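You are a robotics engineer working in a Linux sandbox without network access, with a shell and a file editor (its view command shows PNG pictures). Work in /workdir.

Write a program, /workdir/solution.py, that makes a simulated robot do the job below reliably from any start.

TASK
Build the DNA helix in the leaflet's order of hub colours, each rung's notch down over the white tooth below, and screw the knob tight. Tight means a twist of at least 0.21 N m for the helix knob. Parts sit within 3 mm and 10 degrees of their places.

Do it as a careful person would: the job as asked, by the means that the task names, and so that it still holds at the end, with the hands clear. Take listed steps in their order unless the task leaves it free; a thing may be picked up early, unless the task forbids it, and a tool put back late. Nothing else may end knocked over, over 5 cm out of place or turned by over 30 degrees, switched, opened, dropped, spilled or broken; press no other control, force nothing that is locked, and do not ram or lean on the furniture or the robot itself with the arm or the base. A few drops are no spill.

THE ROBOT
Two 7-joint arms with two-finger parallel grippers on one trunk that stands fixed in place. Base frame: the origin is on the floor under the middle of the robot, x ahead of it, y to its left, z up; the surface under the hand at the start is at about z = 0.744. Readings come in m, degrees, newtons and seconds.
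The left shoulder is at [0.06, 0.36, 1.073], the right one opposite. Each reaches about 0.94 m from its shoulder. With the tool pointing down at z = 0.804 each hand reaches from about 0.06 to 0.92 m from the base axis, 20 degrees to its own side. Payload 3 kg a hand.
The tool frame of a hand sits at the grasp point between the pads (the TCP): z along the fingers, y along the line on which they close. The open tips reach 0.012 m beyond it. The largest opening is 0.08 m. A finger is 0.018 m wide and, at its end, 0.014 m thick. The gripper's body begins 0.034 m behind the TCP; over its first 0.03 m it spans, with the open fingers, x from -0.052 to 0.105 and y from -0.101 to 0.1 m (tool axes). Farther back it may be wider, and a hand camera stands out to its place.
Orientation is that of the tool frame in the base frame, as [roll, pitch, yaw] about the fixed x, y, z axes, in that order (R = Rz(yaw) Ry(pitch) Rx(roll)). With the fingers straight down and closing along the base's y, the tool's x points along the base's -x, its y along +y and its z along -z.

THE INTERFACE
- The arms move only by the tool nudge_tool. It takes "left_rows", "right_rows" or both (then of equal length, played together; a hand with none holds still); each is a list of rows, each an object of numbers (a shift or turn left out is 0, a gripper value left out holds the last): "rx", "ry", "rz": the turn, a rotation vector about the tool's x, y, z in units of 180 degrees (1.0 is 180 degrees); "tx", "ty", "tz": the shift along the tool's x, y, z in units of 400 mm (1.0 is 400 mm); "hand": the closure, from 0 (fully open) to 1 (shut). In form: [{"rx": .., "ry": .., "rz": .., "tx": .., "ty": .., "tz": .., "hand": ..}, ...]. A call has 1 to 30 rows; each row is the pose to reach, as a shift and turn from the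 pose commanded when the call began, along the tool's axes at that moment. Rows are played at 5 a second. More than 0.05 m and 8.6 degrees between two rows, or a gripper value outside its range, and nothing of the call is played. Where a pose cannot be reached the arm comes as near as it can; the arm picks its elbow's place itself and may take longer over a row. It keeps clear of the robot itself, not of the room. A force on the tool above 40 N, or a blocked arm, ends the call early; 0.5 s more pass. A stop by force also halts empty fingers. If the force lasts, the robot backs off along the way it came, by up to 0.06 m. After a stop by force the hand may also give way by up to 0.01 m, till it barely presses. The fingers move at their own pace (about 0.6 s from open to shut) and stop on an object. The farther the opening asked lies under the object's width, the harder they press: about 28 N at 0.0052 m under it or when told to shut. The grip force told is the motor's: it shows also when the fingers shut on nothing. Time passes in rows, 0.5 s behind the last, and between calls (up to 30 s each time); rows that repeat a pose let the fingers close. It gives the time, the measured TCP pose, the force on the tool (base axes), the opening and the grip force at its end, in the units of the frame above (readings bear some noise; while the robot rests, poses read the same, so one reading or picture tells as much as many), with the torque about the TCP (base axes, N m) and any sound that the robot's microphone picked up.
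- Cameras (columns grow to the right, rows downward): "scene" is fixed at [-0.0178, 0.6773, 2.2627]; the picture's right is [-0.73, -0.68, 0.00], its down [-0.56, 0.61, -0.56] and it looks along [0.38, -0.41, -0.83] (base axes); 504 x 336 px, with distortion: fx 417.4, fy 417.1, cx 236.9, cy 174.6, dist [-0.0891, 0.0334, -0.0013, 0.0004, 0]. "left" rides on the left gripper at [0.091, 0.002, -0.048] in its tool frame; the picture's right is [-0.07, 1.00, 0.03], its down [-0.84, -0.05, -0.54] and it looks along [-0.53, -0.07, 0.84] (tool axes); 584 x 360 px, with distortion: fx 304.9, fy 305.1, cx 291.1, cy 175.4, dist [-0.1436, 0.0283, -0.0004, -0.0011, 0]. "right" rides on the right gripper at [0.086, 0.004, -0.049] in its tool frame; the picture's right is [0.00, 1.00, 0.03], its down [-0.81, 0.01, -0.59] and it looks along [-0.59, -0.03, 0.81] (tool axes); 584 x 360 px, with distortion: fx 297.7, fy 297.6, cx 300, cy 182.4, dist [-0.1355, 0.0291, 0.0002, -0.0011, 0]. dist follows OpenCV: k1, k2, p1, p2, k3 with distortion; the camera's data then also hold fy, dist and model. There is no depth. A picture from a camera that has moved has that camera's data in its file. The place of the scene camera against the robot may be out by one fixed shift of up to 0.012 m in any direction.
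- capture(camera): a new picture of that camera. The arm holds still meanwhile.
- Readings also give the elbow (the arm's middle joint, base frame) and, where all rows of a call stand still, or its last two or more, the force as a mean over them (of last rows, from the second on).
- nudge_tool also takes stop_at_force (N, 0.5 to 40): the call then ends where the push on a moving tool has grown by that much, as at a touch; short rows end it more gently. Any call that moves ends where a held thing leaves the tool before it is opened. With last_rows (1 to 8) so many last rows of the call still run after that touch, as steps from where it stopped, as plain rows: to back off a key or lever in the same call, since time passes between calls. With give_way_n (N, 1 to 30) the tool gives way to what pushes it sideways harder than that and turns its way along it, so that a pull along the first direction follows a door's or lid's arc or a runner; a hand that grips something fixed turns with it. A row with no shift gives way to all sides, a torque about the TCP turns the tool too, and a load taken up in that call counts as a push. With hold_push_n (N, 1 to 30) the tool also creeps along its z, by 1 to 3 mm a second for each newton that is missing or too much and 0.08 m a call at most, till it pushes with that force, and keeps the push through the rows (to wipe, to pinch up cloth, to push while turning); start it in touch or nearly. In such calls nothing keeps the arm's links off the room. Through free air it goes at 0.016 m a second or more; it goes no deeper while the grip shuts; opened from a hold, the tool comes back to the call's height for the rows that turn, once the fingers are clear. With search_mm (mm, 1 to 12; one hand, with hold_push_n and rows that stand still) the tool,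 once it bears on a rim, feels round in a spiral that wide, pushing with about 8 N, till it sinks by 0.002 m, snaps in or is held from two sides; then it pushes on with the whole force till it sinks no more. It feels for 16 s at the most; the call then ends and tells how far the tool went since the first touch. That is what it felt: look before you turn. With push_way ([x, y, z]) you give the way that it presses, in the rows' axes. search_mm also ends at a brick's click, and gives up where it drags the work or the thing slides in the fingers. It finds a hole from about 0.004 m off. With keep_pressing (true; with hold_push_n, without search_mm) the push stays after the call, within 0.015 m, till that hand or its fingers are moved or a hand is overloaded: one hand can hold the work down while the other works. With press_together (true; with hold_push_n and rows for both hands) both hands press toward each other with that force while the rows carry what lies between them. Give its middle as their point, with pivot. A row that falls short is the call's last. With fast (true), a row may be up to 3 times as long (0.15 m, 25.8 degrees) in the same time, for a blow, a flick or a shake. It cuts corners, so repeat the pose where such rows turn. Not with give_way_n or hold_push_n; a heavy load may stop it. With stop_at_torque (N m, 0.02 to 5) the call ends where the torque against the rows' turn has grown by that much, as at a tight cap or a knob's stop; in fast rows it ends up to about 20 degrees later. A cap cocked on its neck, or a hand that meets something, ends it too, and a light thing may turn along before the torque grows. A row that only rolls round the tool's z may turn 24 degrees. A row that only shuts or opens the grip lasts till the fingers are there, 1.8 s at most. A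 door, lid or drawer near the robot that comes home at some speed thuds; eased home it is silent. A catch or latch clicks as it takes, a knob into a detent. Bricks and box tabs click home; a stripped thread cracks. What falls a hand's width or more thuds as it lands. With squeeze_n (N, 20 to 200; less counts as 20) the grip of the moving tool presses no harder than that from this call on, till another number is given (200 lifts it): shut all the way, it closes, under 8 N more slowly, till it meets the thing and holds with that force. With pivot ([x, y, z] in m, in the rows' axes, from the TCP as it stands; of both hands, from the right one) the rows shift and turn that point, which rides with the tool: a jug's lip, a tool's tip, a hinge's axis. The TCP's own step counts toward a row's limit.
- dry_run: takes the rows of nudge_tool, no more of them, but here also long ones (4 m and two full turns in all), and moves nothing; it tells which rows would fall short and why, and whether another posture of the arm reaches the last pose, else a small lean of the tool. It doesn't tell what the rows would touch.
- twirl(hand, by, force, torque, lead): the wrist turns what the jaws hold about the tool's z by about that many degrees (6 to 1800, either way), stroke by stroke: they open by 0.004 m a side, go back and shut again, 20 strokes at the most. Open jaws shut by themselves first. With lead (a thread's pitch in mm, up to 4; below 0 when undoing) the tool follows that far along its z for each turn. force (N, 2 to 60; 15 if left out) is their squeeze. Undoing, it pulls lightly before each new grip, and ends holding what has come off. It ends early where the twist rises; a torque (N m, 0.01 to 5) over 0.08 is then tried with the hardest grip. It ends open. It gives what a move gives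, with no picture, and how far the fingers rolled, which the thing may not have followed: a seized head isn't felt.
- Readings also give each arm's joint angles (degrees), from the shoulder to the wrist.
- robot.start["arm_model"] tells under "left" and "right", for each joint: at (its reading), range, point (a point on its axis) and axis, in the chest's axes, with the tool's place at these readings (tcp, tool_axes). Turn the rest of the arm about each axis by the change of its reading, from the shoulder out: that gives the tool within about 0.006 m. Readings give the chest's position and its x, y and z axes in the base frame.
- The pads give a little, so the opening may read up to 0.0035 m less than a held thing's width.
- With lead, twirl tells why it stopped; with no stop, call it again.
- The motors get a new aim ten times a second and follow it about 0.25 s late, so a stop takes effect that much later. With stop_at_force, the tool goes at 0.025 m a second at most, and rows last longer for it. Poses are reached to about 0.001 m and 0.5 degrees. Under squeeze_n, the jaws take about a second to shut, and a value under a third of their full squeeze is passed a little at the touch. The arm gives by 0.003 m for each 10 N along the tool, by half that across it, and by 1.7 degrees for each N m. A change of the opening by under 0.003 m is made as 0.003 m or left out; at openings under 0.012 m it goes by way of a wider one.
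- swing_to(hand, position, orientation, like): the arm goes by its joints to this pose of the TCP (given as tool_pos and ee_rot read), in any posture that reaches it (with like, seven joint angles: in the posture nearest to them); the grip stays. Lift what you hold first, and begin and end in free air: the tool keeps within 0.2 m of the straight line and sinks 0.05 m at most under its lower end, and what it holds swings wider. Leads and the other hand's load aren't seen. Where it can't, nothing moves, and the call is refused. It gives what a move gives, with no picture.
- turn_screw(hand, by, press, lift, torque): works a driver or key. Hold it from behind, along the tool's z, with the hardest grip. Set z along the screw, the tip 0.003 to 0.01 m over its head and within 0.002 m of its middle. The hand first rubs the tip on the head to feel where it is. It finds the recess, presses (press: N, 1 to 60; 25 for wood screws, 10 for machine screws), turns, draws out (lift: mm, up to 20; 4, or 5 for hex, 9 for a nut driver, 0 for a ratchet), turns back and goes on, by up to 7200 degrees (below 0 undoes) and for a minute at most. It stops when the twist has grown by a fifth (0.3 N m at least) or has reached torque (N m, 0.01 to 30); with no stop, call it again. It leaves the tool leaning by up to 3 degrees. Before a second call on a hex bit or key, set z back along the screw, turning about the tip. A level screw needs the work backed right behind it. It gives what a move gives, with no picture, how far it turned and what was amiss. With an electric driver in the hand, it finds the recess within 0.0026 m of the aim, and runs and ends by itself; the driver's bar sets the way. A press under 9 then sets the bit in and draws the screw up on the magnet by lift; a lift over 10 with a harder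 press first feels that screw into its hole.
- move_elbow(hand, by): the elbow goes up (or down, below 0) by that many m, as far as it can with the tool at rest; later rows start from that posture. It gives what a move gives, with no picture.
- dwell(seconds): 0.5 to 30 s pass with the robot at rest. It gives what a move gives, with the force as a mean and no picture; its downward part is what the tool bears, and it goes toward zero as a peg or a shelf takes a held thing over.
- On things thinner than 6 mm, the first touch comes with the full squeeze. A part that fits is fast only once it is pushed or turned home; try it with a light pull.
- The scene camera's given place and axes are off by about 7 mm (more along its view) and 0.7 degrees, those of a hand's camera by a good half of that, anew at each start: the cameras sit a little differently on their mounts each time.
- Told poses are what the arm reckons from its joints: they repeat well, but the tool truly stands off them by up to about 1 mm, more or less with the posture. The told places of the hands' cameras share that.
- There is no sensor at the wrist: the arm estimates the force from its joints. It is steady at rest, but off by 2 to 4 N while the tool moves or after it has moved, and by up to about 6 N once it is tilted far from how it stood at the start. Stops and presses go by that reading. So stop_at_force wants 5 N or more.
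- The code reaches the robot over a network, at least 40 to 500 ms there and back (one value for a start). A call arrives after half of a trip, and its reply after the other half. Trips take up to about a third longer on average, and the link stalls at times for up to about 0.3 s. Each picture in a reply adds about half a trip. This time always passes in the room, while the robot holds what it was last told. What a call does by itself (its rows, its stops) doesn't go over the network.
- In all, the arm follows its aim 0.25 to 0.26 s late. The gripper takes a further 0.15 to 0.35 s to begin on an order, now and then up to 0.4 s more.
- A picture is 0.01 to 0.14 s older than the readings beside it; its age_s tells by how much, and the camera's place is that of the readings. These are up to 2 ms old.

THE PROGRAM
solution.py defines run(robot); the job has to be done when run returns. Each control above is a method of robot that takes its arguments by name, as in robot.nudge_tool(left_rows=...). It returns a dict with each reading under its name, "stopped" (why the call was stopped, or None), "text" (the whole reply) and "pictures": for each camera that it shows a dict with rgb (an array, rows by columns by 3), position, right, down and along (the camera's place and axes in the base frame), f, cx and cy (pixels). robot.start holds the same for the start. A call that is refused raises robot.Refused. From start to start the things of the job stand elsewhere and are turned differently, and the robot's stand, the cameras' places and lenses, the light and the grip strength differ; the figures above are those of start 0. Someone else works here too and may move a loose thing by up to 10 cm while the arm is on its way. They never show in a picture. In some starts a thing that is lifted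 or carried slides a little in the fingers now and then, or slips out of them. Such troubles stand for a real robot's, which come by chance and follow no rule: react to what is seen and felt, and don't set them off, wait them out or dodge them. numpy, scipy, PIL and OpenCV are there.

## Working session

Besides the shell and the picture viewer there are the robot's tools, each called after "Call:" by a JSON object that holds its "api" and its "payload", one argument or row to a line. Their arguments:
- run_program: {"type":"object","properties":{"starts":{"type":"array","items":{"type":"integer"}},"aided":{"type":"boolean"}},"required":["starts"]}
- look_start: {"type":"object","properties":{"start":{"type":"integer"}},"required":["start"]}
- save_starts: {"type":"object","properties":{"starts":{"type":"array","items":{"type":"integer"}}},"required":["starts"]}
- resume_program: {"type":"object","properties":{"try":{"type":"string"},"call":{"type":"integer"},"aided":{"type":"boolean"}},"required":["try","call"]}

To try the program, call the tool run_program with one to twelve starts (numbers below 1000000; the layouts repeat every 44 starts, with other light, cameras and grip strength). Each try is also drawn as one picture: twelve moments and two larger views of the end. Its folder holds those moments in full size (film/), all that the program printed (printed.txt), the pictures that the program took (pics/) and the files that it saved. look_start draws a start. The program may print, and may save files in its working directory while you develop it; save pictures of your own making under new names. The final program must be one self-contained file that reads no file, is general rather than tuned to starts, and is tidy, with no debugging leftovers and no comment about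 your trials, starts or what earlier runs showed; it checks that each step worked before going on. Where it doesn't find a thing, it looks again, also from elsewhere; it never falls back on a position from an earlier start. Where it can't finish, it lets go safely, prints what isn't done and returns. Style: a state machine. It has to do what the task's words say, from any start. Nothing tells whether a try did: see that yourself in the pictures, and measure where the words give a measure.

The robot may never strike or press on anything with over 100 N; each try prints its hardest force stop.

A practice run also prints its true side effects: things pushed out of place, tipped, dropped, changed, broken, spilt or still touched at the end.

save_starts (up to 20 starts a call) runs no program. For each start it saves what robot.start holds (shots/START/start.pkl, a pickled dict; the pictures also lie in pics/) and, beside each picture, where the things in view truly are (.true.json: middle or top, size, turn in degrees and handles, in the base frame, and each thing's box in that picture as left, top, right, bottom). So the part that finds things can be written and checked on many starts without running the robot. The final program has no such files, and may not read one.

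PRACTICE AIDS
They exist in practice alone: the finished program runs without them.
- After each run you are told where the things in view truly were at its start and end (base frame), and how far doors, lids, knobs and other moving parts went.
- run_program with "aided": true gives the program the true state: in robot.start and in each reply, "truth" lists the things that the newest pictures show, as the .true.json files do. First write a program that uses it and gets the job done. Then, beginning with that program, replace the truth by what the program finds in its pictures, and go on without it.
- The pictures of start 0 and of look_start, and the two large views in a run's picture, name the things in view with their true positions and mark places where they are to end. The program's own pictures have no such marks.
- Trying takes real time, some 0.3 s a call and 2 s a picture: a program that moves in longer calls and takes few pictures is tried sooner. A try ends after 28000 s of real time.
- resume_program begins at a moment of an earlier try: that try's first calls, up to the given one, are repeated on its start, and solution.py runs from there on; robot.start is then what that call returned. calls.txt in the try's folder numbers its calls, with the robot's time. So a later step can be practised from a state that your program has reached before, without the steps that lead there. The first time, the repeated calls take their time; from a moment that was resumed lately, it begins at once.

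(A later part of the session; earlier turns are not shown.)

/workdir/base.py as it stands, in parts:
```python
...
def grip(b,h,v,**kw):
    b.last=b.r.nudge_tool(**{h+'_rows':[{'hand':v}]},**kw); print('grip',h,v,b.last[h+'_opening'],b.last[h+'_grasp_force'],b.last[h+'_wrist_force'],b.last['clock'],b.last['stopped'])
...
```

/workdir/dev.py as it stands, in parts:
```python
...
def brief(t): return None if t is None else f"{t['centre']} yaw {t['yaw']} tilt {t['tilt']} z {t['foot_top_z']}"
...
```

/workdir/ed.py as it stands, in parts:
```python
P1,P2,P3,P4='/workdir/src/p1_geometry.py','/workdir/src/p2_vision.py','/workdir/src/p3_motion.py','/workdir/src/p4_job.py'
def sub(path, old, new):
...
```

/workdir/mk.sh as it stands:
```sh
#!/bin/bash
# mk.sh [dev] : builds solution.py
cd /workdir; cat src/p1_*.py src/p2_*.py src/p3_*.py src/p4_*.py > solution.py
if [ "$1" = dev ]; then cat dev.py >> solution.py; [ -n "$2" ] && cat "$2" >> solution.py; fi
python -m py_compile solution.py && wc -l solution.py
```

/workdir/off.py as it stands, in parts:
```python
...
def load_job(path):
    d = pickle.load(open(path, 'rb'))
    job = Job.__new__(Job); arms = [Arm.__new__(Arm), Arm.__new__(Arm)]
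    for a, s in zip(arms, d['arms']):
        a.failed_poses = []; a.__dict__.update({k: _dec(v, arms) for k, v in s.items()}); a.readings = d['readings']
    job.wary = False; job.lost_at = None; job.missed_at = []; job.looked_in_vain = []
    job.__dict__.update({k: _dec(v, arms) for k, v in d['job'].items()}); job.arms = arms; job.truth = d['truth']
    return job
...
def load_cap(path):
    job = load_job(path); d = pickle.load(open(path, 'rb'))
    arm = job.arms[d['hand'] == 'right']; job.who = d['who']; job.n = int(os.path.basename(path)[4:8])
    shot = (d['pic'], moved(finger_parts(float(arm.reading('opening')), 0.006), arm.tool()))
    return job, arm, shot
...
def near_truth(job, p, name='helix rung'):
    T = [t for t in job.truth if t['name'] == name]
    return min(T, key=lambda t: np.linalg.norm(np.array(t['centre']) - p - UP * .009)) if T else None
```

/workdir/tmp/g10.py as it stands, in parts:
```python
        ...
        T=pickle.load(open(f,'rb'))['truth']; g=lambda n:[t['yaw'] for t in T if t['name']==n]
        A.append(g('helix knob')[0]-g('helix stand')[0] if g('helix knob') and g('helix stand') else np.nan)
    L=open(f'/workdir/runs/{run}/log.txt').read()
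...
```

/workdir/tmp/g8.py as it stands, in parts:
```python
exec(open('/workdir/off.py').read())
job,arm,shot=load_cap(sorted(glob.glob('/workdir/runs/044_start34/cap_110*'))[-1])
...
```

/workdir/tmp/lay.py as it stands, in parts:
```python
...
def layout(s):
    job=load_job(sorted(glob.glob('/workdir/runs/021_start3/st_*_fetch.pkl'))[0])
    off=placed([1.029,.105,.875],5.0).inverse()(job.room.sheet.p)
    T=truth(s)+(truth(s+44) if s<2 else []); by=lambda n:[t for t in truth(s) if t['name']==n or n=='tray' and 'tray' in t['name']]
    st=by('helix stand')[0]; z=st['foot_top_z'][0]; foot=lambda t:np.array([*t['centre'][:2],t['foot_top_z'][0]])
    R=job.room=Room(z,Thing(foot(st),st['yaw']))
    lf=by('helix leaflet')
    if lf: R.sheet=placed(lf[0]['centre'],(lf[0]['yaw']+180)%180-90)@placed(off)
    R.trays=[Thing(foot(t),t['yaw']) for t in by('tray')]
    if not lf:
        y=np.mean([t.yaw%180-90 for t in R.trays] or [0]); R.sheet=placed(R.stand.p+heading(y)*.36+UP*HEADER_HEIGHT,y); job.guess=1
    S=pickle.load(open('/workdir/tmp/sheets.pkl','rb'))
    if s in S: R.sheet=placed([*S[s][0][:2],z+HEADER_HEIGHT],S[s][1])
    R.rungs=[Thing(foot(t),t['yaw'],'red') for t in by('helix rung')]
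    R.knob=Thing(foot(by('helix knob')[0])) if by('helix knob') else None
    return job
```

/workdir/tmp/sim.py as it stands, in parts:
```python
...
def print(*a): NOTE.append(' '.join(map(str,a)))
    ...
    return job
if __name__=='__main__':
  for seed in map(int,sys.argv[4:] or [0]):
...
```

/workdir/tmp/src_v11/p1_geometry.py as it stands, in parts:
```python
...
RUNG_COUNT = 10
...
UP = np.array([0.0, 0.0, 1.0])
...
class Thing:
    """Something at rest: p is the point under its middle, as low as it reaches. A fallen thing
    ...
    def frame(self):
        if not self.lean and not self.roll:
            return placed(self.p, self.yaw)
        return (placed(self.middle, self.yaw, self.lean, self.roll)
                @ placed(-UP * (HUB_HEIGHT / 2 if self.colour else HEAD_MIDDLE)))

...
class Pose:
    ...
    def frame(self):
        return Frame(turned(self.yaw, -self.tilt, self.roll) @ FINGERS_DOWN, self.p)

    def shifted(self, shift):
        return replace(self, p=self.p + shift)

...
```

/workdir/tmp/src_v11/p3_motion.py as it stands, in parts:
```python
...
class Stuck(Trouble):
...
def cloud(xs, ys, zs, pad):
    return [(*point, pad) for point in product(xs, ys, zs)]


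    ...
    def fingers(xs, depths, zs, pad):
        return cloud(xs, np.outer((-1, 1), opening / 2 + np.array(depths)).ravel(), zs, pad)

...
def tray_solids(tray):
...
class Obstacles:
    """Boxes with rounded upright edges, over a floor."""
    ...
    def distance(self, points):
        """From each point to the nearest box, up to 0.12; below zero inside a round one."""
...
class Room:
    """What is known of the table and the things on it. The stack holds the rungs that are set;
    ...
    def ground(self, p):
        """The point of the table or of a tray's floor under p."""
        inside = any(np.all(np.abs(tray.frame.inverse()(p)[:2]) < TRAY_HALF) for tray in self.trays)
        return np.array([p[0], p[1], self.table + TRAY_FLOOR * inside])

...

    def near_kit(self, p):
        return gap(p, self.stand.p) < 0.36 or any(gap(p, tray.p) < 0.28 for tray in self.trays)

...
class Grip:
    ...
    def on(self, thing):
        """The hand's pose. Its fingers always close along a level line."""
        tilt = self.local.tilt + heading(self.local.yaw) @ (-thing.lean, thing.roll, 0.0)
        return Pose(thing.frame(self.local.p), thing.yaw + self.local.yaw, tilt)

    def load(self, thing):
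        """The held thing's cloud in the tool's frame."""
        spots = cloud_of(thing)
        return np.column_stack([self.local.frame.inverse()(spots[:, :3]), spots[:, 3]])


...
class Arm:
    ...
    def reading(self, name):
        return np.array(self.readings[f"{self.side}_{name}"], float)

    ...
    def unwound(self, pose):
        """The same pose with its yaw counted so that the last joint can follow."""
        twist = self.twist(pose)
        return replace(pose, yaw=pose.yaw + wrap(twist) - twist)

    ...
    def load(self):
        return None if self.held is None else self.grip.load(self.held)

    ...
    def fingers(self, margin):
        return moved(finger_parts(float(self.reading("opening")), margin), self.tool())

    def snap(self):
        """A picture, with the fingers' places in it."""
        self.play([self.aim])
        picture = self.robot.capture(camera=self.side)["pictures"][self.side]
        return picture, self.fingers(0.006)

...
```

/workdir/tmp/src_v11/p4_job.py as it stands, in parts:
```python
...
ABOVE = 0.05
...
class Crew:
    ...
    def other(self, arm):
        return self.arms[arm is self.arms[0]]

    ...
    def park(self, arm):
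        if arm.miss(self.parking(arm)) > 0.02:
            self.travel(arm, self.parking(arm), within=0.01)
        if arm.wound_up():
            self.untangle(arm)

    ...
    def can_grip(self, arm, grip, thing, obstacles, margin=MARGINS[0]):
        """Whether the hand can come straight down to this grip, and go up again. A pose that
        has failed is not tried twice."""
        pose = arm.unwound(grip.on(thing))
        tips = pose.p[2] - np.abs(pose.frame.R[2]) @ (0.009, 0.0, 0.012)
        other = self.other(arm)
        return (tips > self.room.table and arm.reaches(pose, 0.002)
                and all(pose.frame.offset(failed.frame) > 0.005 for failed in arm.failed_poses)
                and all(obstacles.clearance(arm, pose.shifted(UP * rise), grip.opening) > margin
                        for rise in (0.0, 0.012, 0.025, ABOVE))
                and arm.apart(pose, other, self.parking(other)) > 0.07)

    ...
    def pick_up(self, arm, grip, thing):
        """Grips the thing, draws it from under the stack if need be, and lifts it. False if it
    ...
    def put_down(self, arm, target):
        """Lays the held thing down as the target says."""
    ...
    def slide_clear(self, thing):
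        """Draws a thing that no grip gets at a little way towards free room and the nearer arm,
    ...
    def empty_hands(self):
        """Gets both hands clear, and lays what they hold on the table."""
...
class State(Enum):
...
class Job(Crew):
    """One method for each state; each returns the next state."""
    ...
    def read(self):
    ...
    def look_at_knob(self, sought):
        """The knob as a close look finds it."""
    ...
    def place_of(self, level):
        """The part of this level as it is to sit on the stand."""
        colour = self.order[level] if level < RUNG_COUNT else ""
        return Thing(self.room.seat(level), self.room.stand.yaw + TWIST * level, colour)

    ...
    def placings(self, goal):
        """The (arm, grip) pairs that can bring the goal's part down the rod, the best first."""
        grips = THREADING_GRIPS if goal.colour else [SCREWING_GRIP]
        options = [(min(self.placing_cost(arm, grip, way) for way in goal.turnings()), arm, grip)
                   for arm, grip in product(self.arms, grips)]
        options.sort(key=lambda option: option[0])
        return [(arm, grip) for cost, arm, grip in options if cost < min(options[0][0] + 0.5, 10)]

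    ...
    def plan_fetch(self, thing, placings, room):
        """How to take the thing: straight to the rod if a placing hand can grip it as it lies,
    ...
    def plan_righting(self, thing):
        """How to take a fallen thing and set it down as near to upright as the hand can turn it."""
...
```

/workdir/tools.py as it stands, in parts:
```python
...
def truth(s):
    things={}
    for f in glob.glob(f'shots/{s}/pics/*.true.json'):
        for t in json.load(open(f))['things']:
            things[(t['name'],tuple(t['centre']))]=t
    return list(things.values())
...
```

View /workdir/tmp/fl_a.png

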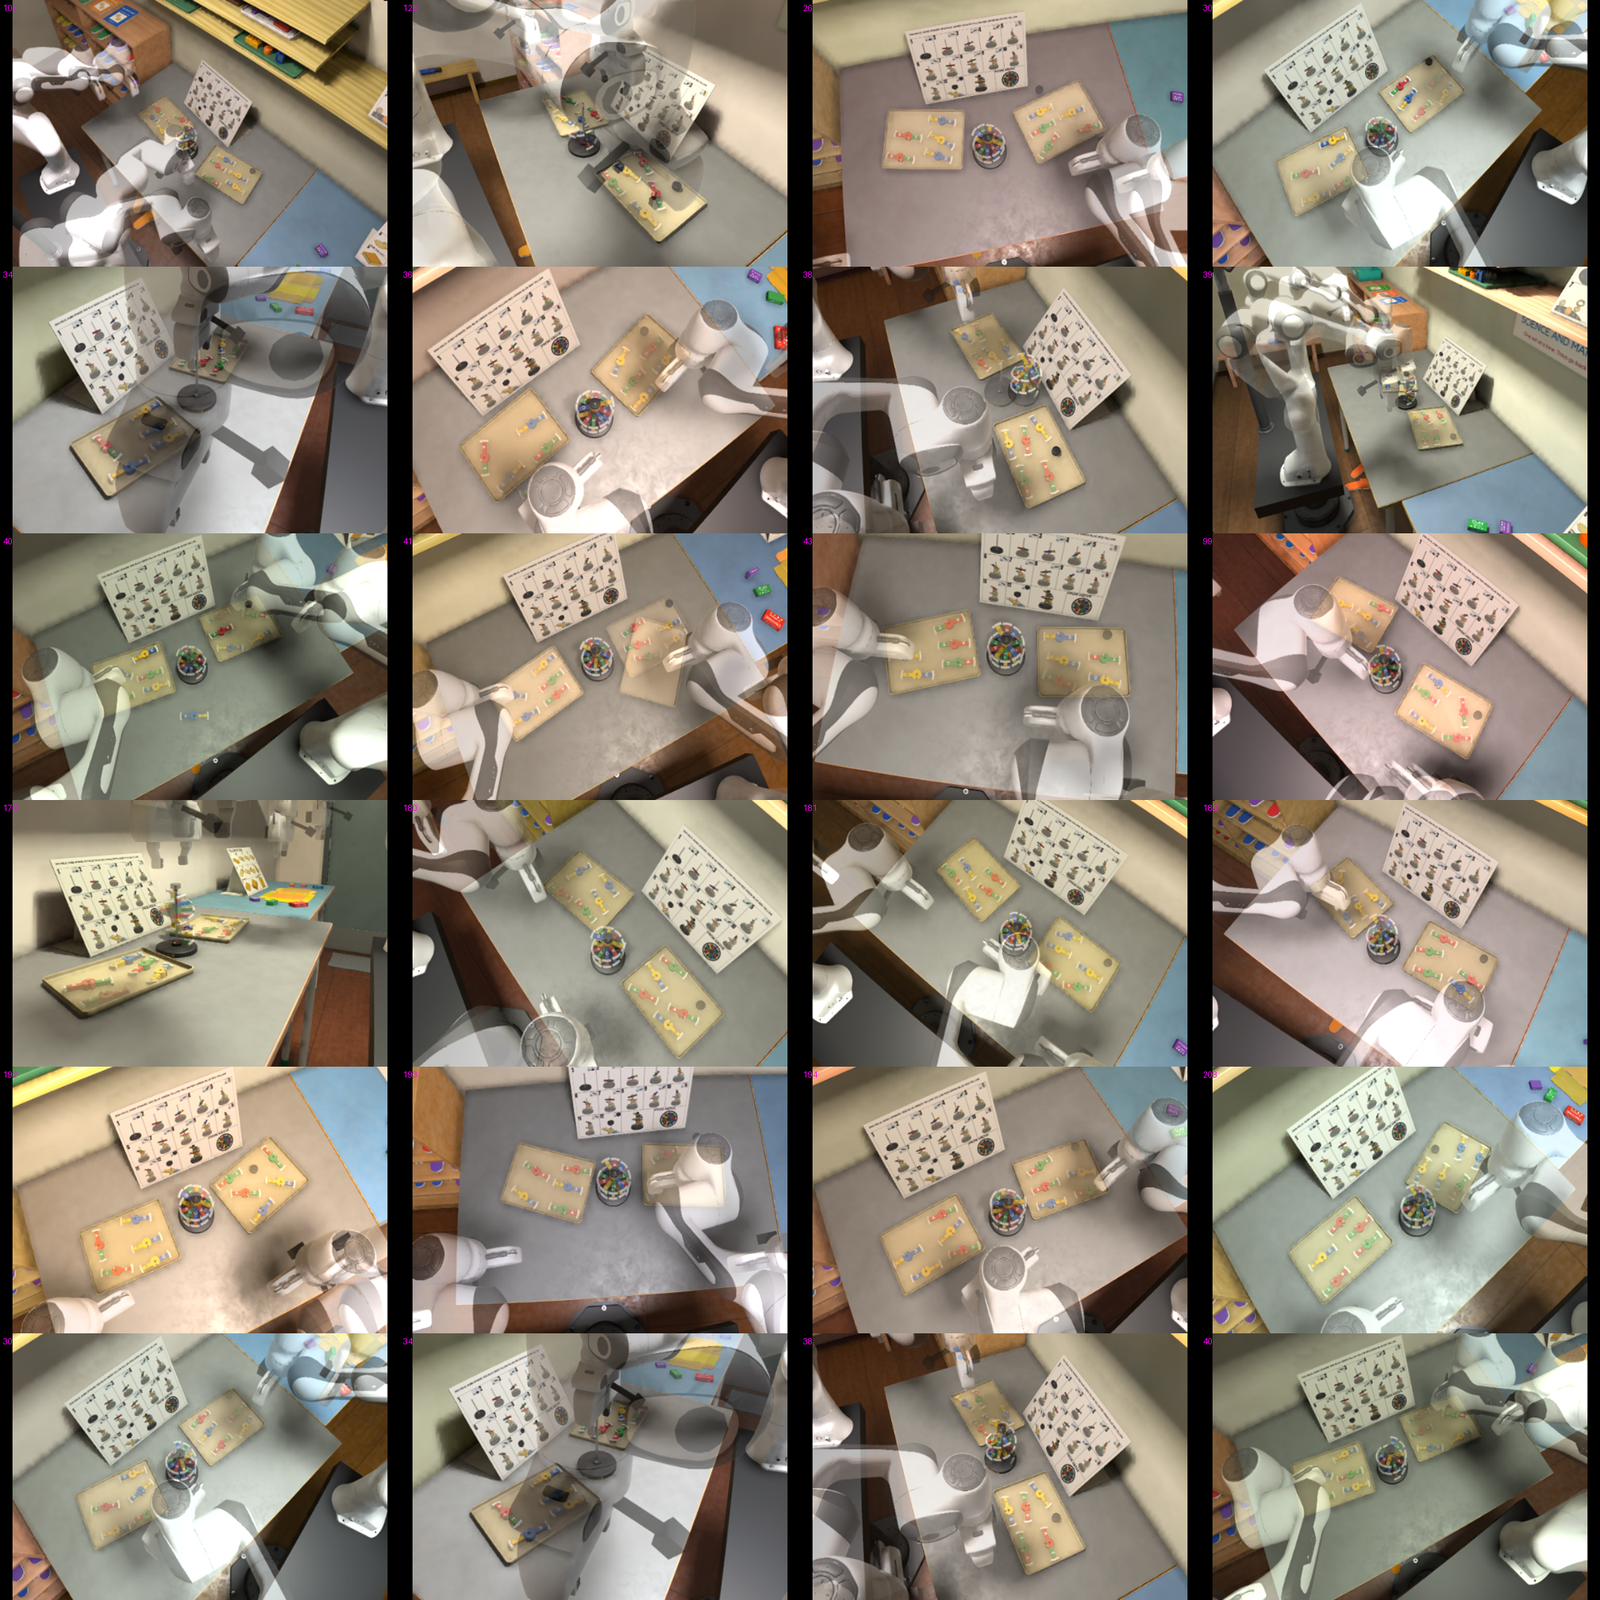

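View /workdir/tmp/fl_b.png

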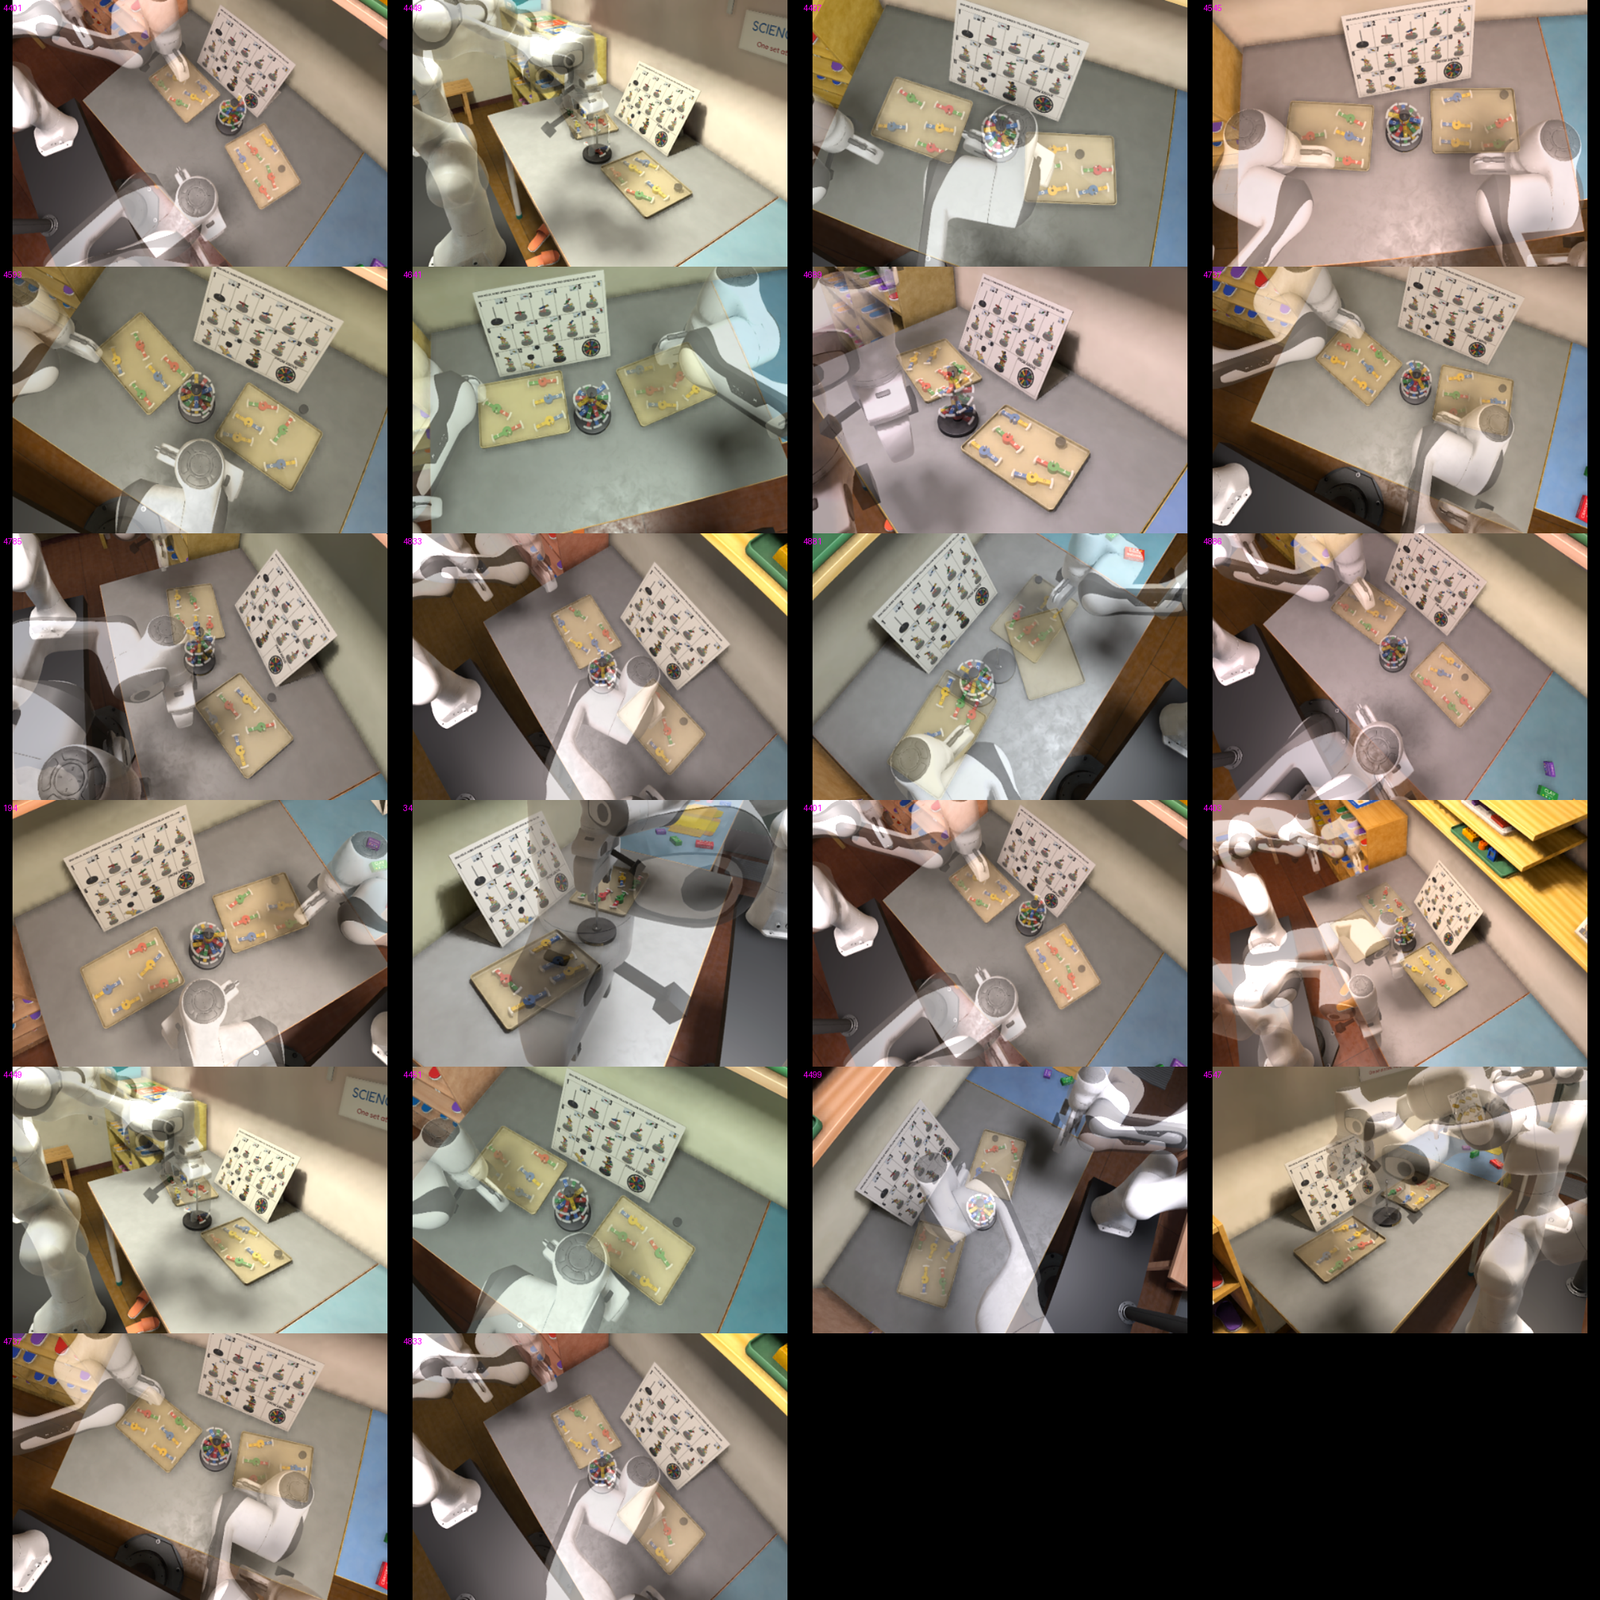

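```bash
cd /workdir; python3 - <<'E'
import re
p='src/p3_motion.py'; s=open(p).read()
old='''    def near_kit(self, p):
'''
new='''    def wall_between(self, pose, opening):
        """Whether a tray's wall stands between the fingers. It is too thin to show in their
        opening, so they would carry the tray along with what they grip."""
        jaws = cloud((-0.009, 0.0, 0.009), np.linspace(-0.5, 0.5, 19) * opening, (0.012, 0.0), 0.0)
        points = pose.frame(np.array(jaws)[:, :3])
        return any(Obstacles(tray_solids(tray), self.table).distance(points).min() < 0.0015
                   for tray in self.trays)

    def near_kit(self, p):
'''
assert s.count(old)==1; open(p,'w').write(s.replace(old,new))
p='src/p4_job.py'; s=open(p).read()
old='''                        for rise in (0.0, 0.012, 0.025, ABOVE))
'''
new=old+'''                and not self.room.wall_between(pose, grip.opening)
'''
assert s.count(old)==1; open(p,'w').write(s.replace(old,new))
E
cat > tmp/knobplans.py <<'E'
exec(open('/workdir/off.py').read())
from multiprocessing import Pool
base=sorted(glob.glob('/workdir/runs/046_start34/st_*_fetch.pkl'))[-1]
def one(a):
    s,seed=a; rng=np.random.default_rng(seed)
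    T=truth(s); k=[t for t in T if t['name']=='helix knob']; tr=[t for t in T if 'tray' in t['name']]; st=[t for t in T if t['name']=='helix stand']
    runs=[r for r in sorted(glob.glob('/workdir/runs/0[2-4]*_start*')) if int(r.split('start')[1])%44==s and len(glob.glob(r+'/st_*_fetch.pkl'))>3]
    if not runs or not k: return s,'no run'
    try: job=load_job(sorted(glob.glob(runs[-1]+'/st_*_fetch.pkl'))[1])
    except Exception as e: return s,'old '+repr(e)[:50]
    R=job.room; R.rungs=[]; R.stack=[job.place_of(i) for i in range(10)]
    for arm in job.arms: arm.failed_poses=[]; arm.held=None
    R.knob=Thing(R.ground(np.array(k[0]['centre'])+rng.normal(0,0.0007,3)*(seed>0)))
    pl=job.placings(job.place_of(10)); out=[]
    for new in (False,True):
        real=Room.wall_between
        if not new: Room.wall_between=lambda *a:False
        t=time.time(); p=job.plan_fetch(R.knob,pl,R); Room.wall_between=real
        if p is None: out.append('NONE'); continue
        pose=p.arm.unwound(p.grip.on(p.thing)); tips=pose.p[2]-np.abs(pose.frame.R[2])@(0.009,0,0.012)-R.knob.p[2]
        out.append(f"cost {p.cost:5.2f} {p.arm.side[0]} tilt {p.grip.local.tilt:3.0f} op {p.grip.opening:.3f} tips {tips*1000:4.1f} yaw {pose.yaw:4.0f} wall {int(R.wall_between(pose,p.grip.opening))} {time.time()-t:.1f}s")
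    return s,' | '.join(out)
if __name__=='__main__':
    with Pool(4) as P:
        for r in P.imap(one,[(s,0) for s in range(44)]+[(s,k) for s in (0,12,27,34,41) for k in (1,2,3)]): print(*r)
E
nproc; python3 tmp/knobplans.py
```

```text
2
0 cost  0.27 r tilt   8 op 0.050 tips  5.5 yaw   20 wall 0 0.3s | cost  0.27 r tilt   8 op 0.050 tips  5.5 yaw   20 wall 0 0.3s
1 cost -1.00 r tilt   0 op 0.050 tips  6.5 yaw   40 wall 0 0.0s | cost -1.00 r tilt   0 op 0.050 tips  6.5 yaw   40 wall 0 0.0s
2 cost  0.27 r tilt   8 op 0.050 tips  5.5 yaw   40 wall 0 0.3s | cost  0.27 r tilt   8 op 0.050 tips  5.5 yaw   40 wall 0 0.4s
3 cost  0.67 r tilt  20 op 0.050 tips  5.5 yaw   40 wall 0 0.3s | cost  0.67 r tilt  20 op 0.050 tips  5.5 yaw   40 wall 0 0.3s
4 cost  0.47 r tilt  14 op 0.050 tips  5.5 yaw   40 wall 0 0.4s | cost  0.47 r tilt  14 op 0.050 tips  5.5 yaw   40 wall 0 0.4s
5 cost -1.00 r tilt   0 op 0.050 tips  6.5 yaw   20 wall 0 0.0s | cost -1.00 r tilt   0 op 0.050 tips  6.5 yaw   20 wall 0 0.0s
6 cost  0.27 r tilt   8 op 0.050 tips  5.5 yaw   20 wall 0 0.3s | cost  0.27 r tilt   8 op 0.050 tips  5.5 yaw   20 wall 0 0.3s
7 cost  0.67 r tilt  20 op 0.050 tips  5.5 yaw   20 wall 0 0.3s | cost  0.67 r tilt  20 op 0.050 tips  5.5 yaw   20 wall 0 0.4s
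8 no run
9 no run
10 cost -1.00 r tilt   0 op 0.050 tips  6.5 yaw   20 wall 0 0.0s | cost -1.00 r tilt   0 op 0.050 tips  6.5 yaw   20 wall 0 0.0s
11 cost -1.00 r tilt   0 op 0.050 tips  6.5 yaw   60 wall 0 0.0s | cost -1.00 r tilt   0 op 0.050 tips  6.5 yaw   60 wall 0 0.0s
12 cost  0.67 r tilt  20 op 0.050 tips  5.5 yaw   20 wall 1 0.3s | cost  3.67 r tilt  20 op 0.050 tips 14.2 yaw   20 wall 0 0.5s
13 cost  0.97 r tilt  14 op 0.041 tips  5.5 yaw   -0 wall 0 0.3s | cost  0.97 r tilt  14 op 0.041 tips  5.5 yaw   -0 wall 0 0.4s
14 no run
15 cost -1.00 r tilt   0 op 0.050 tips  6.5 yaw   60 wall 0 0.0s | cost -1.00 r tilt   0 op 0.050 tips  6.5 yaw   60 wall 0 0.0s
16 cost -1.00 r tilt   0 op 0.050 tips  6.5 yaw   40 wall 0 0.0s | cost -1.00 r tilt   0 op 0.050 tips  6.5 yaw   40 wall 0 0.0s
17 cost -1.00 r tilt   0 op 0.050 tips  6.5 yaw   -0 wall 0 0.0s | cost -1.00 r tilt   0 op 0.050 tips  6.5 yaw   -0 wall 0 0.0s
18 cost -1.00 r tilt   0 op 0.050 tips  6.5 yaw   80 wall 1 0.0s | cost -1.00 r tilt   0 op 0.050 tips  6.5 yaw  -20 wall 0 0.0s
19 cost  0.67 r tilt  20 op 0.050 tips  5.5 yaw   20 wall 0 0.3s | cost  0.67 r tilt  20 op 0.050 tips  5.5 yaw   20 wall 0 0.3s
20 cost -1.00 r tilt   0 op 0.050 tips  6.5 yaw   40 wall 0 0.0s | cost -1.00 r tilt   0 op 0.050 tips  6.5 yaw   40 wall 0 0.0s
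21 cost -1.00 r tilt   0 op 0.050 tips  6.5 yaw   20 wall 0 0.0s | cost -1.00 r tilt   0 op 0.050 tips  6.5 yaw   20 wall 0 0.0s
22 cost  0.27 r tilt   8 op 0.050 tips  5.5 yaw   20 wall 0 0.3s | cost  0.27 r tilt   8 op 0.050 tips  5.5 yaw   20 wall 0 0.3s
23 cost -1.00 r tilt   0 op 0.050 tips  6.5 yaw   20 wall 0 0.0s | cost -1.00 r tilt   0 op 0.050 tips  6.5 yaw   20 wall 0 0.0s
24 cost -1.00 r tilt   0 op 0.050 tips  6.5 yaw   20 wall 0 0.0s | cost -1.00 r tilt   0 op 0.050 tips  6.5 yaw   20 wall 0 0.0s
25 cost  0.67 r tilt  20 op 0.050 tips  5.5 yaw   20 wall 0 0.3s | cost  0.67 r tilt  20 op 0.050 tips  5.5 yaw   20 wall 0 0.3s
26 cost -1.00 r tilt   0 op 0.050 tips  6.5 yaw   40 wall 0 0.0s | cost -1.00 r tilt   0 op 0.050 tips  6.5 yaw   40 wall 0 0.0s
27 cost  0.27 r tilt   8 op 0.050 tips  5.5 yaw   -0 wall 0 0.2s | cost  0.27 r tilt   8 op 0.050 tips  5.5 yaw   -0 wall 0 0.3s
28 cost -1.00 r tilt   0 op 0.050 tips  6.5 yaw   40 wall 0 0.0s | cost -1.00 r tilt   0 op 0.050 tips  6.5 yaw   40 wall 0 0.1s
29 cost  0.27 r tilt   8 op 0.050 tips  5.5 yaw   60 wall 0 0.3s | cost  0.27 r tilt   8 op 0.050 tips  5.5 yaw   60 wall 0 0.3s
30 cost  0.50 r tilt   0 op 0.041 tips  5.5 yaw  -20 wall 0 0.3s | cost  0.50 r tilt   0 op 0.041 tips  5.5 yaw  -20 wall 0 0.4s
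31 cost -1.00 r tilt   0 op 0.050 tips  6.5 yaw    0 wall 0 0.0s | cost -1.00 r tilt   0 op 0.050 tips  6.5 yaw    0 wall 0 0.0s
32 cost  0.27 r tilt   8 op 0.050 tips  5.5 yaw   40 wall 0 0.3s | cost  0.27 r tilt   8 op 0.050 tips  5.5 yaw   40 wall 0 0.4s
33 cost  0.47 r tilt  14 op 0.050 tips  5.5 yaw   40 wall 0 0.3s | cost  0.47 r tilt  14 op 0.050 tips  5.5 yaw   40 wall 0 0.4s
34 cost -1.00 r tilt   0 op 0.050 tips  6.5 yaw   80 wall 1 0.0s | cost  1.00 r tilt   0 op 0.050 tips 14.2 yaw   80 wall 0 0.6s
35 no run
36 cost -1.00 r tilt   0 op 0.050 tips  6.5 yaw   40 wall 0 0.0s | cost -1.00 r tilt   0 op 0.050 tips  6.5 yaw   40 wall 0 0.0s
37 cost -1.00 r tilt   0 op 0.050 tips  6.5 yaw   20 wall 0 0.0s | cost -1.00 r tilt   0 op 0.050 tips  6.5 yaw   20 wall 0 0.0s
38 cost -1.00 r tilt   0 op 0.050 tips  6.5 yaw   60 wall 0 0.0s | cost -1.00 r tilt   0 op 0.050 tips  6.5 yaw   60 wall 0 0.1s
39 cost -1.00 r tilt   0 op 0.050 tips  6.5 yaw   20 wall 0 0.0s | cost -1.00 r tilt   0 op 0.050 tips  6.5 yaw   20 wall 0 0.0s
40 cost -1.00 r tilt   0 op 0.050 tips  6.5 yaw   20 wall 0 0.0s | cost -1.00 r tilt   0 op 0.050 tips  6.5 yaw   20 wall 0 0.0s
41 cost -1.00 r tilt   0 op 0.050 tips  6.5 yaw    0 wall 1 0.0s | cost  1.00 r tilt   0 op 0.050 tips 14.2 yaw    0 wall 0 0.5s
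42 cost  0.90 r tilt  27 op 0.050 tips  5.5 yaw   20 wall 0 0.3s | cost  0.90 r tilt  27 op 0.050 tips  5.5 yaw   20 wall 0 0.4s
43 cost -1.00 r tilt   0 op 0.050 tips  6.5 yaw   20 wall 0 0.0s | cost -1.00 r tilt   0 op 0.050 tips  6.5 yaw   20 wall 0 0.0s
0 cost  0.27 r tilt   8 op 0.050 tips  5.5 yaw   20 wall 0 0.3s | cost  0.27 r tilt   8 op 0.050 tips  5.5 yaw   20 wall 0 0.3s
0 cost  0.27 r tilt   8 op 0.050 tips  5.5 yaw   20 wall 0 0.3s | cost  0.27 r tilt   8 op 0.050 tips  5.5 yaw   20 wall 0 0.3s
0 cost  0.27 r tilt   8 op 0.050 tips  5.5 yaw   20 wall 0 0.3s | cost  0.27 r tilt   8 op 0.050 tips  5.5 yaw   20 wall 0 0.3s
12 cost  0.67 r tilt  20 op 0.050 tips  5.5 yaw   20 wall 1 0.3s | cost  3.67 r tilt  20 op 0.050 tips 14.2 yaw   20 wall 0 0.5s
12 cost  0.67 r tilt  20 op 0.050 tips  5.5 yaw   20 wall 1 0.3s | cost  3.67 r tilt  20 op 0.050 tips 14.2 yaw   20 wall 0 0.5s
12 cost  0.67 r tilt  20 op 0.050 tips  5.5 yaw   20 wall 1 0.3s | cost  3.67 r tilt  20 op 0.050 tips 14.2 yaw   20 wall 0 0.5s
27 cost  0.27 r tilt   8 op 0.050 tips  5.5 yaw    0 wall 0 0.3s | cost  0.27 r tilt   8 op 0.050 tips  5.5 yaw    0 wall 0 0.3s
27 cost  0.27 r tilt   8 op 0.050 tips  5.5 yaw    0 wall 0 0.2s | cost  0.27 r tilt   8 op 0.050 tips  5.5 yaw    0 wall 0 0.3s
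27 cost  0.27 r tilt   8 op 0.050 tips  5.5 yaw    0 wall 0 0.2s | cost  0.27 r tilt   8 op 0.050 tips  5.5 yaw    0 wall 0 0.3s
34 cost -1.00 r tilt   0 op 0.050 tips  6.5 yaw   80 wall 1 0.0s | cost  1.00 r tilt   0 op 0.050 tips 14.2 yaw   80 wall 0 0.6s
34 cost -1.00 r tilt   0 op 0.050 tips  6.5 yaw   80 wall 1 0.0s | cost  1.00 r tilt   0 op 0.050 tips 14.2 yaw   80 wall 0 0.5s
34 cost -1.00 r tilt   0 op 0.050 tips  6.5 yaw   80 wall 1 0.0s | cost  1.00 r tilt   0 op 0.050 tips 14.2 yaw   80 wall 0 0.5s
41 cost  1.00 r tilt   0 op 0.050 tips 14.2 yaw    0 wall 0 0.3s | cost  1.00 r tilt   0 op 0.050 tips 14.2 yaw    0 wall 0 0.4s
41 cost -1.00 r tilt   0 op 0.050 tips  6.5 yaw   -0 wall 1 0.0s | cost  1.00 r tilt   0 op 0.050 tips 14.2 yaw   20 wall 0 0.2s
41 cost -1.00 r tilt   0 op 0.050 tips  6.5 yaw   20 wall 1 0.0s | cost  1.00 r tilt   0 op 0.050 tips 14.2 yaw   20 wall 0 0.2s
```

```bash
cd /workdir; cat > tmp/rungwalls.py <<'E'
exec(open('/workdir/off.py').read())
n=0
for run in sorted(glob.glob('/workdir/runs/03[459]_start*')+glob.glob('/workdir/runs/04[12]_start*')):
    for f in sorted(glob.glob(run+'/cap_*_fetch_*.pkl')):
        d=pickle.load(open(f,'rb'))
        if 'still_there' not in d['who']: continue
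        job,arm,shot=load_cap(f); n+=1
        pose=arm.aim.shifted(-UP*ABOVE)
        if job.room.wall_between(pose,arm.opening):
            log=[l for l in open(run+'/log.txt') if ' pick ' in l and int(l[1:].split()[0])>job.n][:1]
            print(f[14:],len(job.room.stack),arm.opening,round(pose.tilt),log and log[0].strip()[:150])
print(n)
E
python3 tmp/rungwalls.py; for r in $(ls -d runs/*_start* | awk -F start '$2%44==12'); do echo $r; tail -3 $r/printed.txt | cut -c1-150; grep -h "pick " $r/log.txt | grep "w 0.031" | cut -c1-200; done
cat > tmp/knobtest.py <<'E'
def _knob_only(self):
    _T['state'] = 'fetch'
    room = self.room
    for _ in range(6):
        try:
            placings = self.placings(self.place_of(RUNG_COUNT))
            thing = self.look_at_knob(room.knob)
            plan = thing.fallen and self.plan_righting(thing) or self.plan_fetch(thing, placings, room)
            print('plan', plan and (round(plan.cost, 2), plan.grip.local.tilt, plan.grip.opening, thing.lean))
            if plan is None:
                self.slide_clear(thing); continue
            self.park(self.other(plan.arm))
            ok = self.pick_up(plan.arm, plan.grip, plan.thing)
            plan.arm.snap()
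            print('picked', ok, plan.arm.reading('opening'), brief(near_truth(thing.p, 'helix knob')), brief(near_truth(thing.p, 'right rung tray')))
            if ok and plan.target: self.put_down(plan.arm, plan.target)
            elif ok: break
        except Trouble as t:
            print('trouble', t); return State.RECOVER
    self.empty_hands()
    return State.DONE
Job.fetch = _knob_only
E
./mk.sh dev tmp/knobtest.py
```

```text
035_start34/cap_0836_fetch_right.pkl 10 0.05 0 [930 1372s] pick True right w 0.031 tilt 127.0 op 0.045 cost 0.0 true [0.665, -0.399, 0.798] yaw 34.0 tilt 180 z [0.787, 0.808]
035_start41/cap_0761_fetch_right.pkl 10 0.05 0 [766 1169s] pick True right w 0.031 tilt 0.0 op 0.05 cost 0.0 true [0.812, -0.419, 0.813] yaw -7.0 tilt 4 z [0.801, 0.825]
039_start34/cap_0955_fetch_right.pkl 10 0.05 0 [960 1463s] pick True right w 0.031 tilt 0.0 op 0.05 cost 0.0 true [0.728, -0.455, 0.796] yaw -169.0 tilt 5 z [0.784, 0.808]
818
runs/031_start12
[340] FETCH: the right arm was stopped: stopped in row 5 (right hand): the held thing left the tool; the commanded pose is now the measured one
[479] FETCH: the red rung did not come into the hand
calls 584 clock 1208.0
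runs/032_start12
[802] FETCH: the left arm was stopped: stopped in row 22 (left hand): the held thing left the tool; the commanded pose is now the measured one
[969] FETCH: the red rung is not where it was
calls 1184 clock 2465.6
2563 solution.py
```

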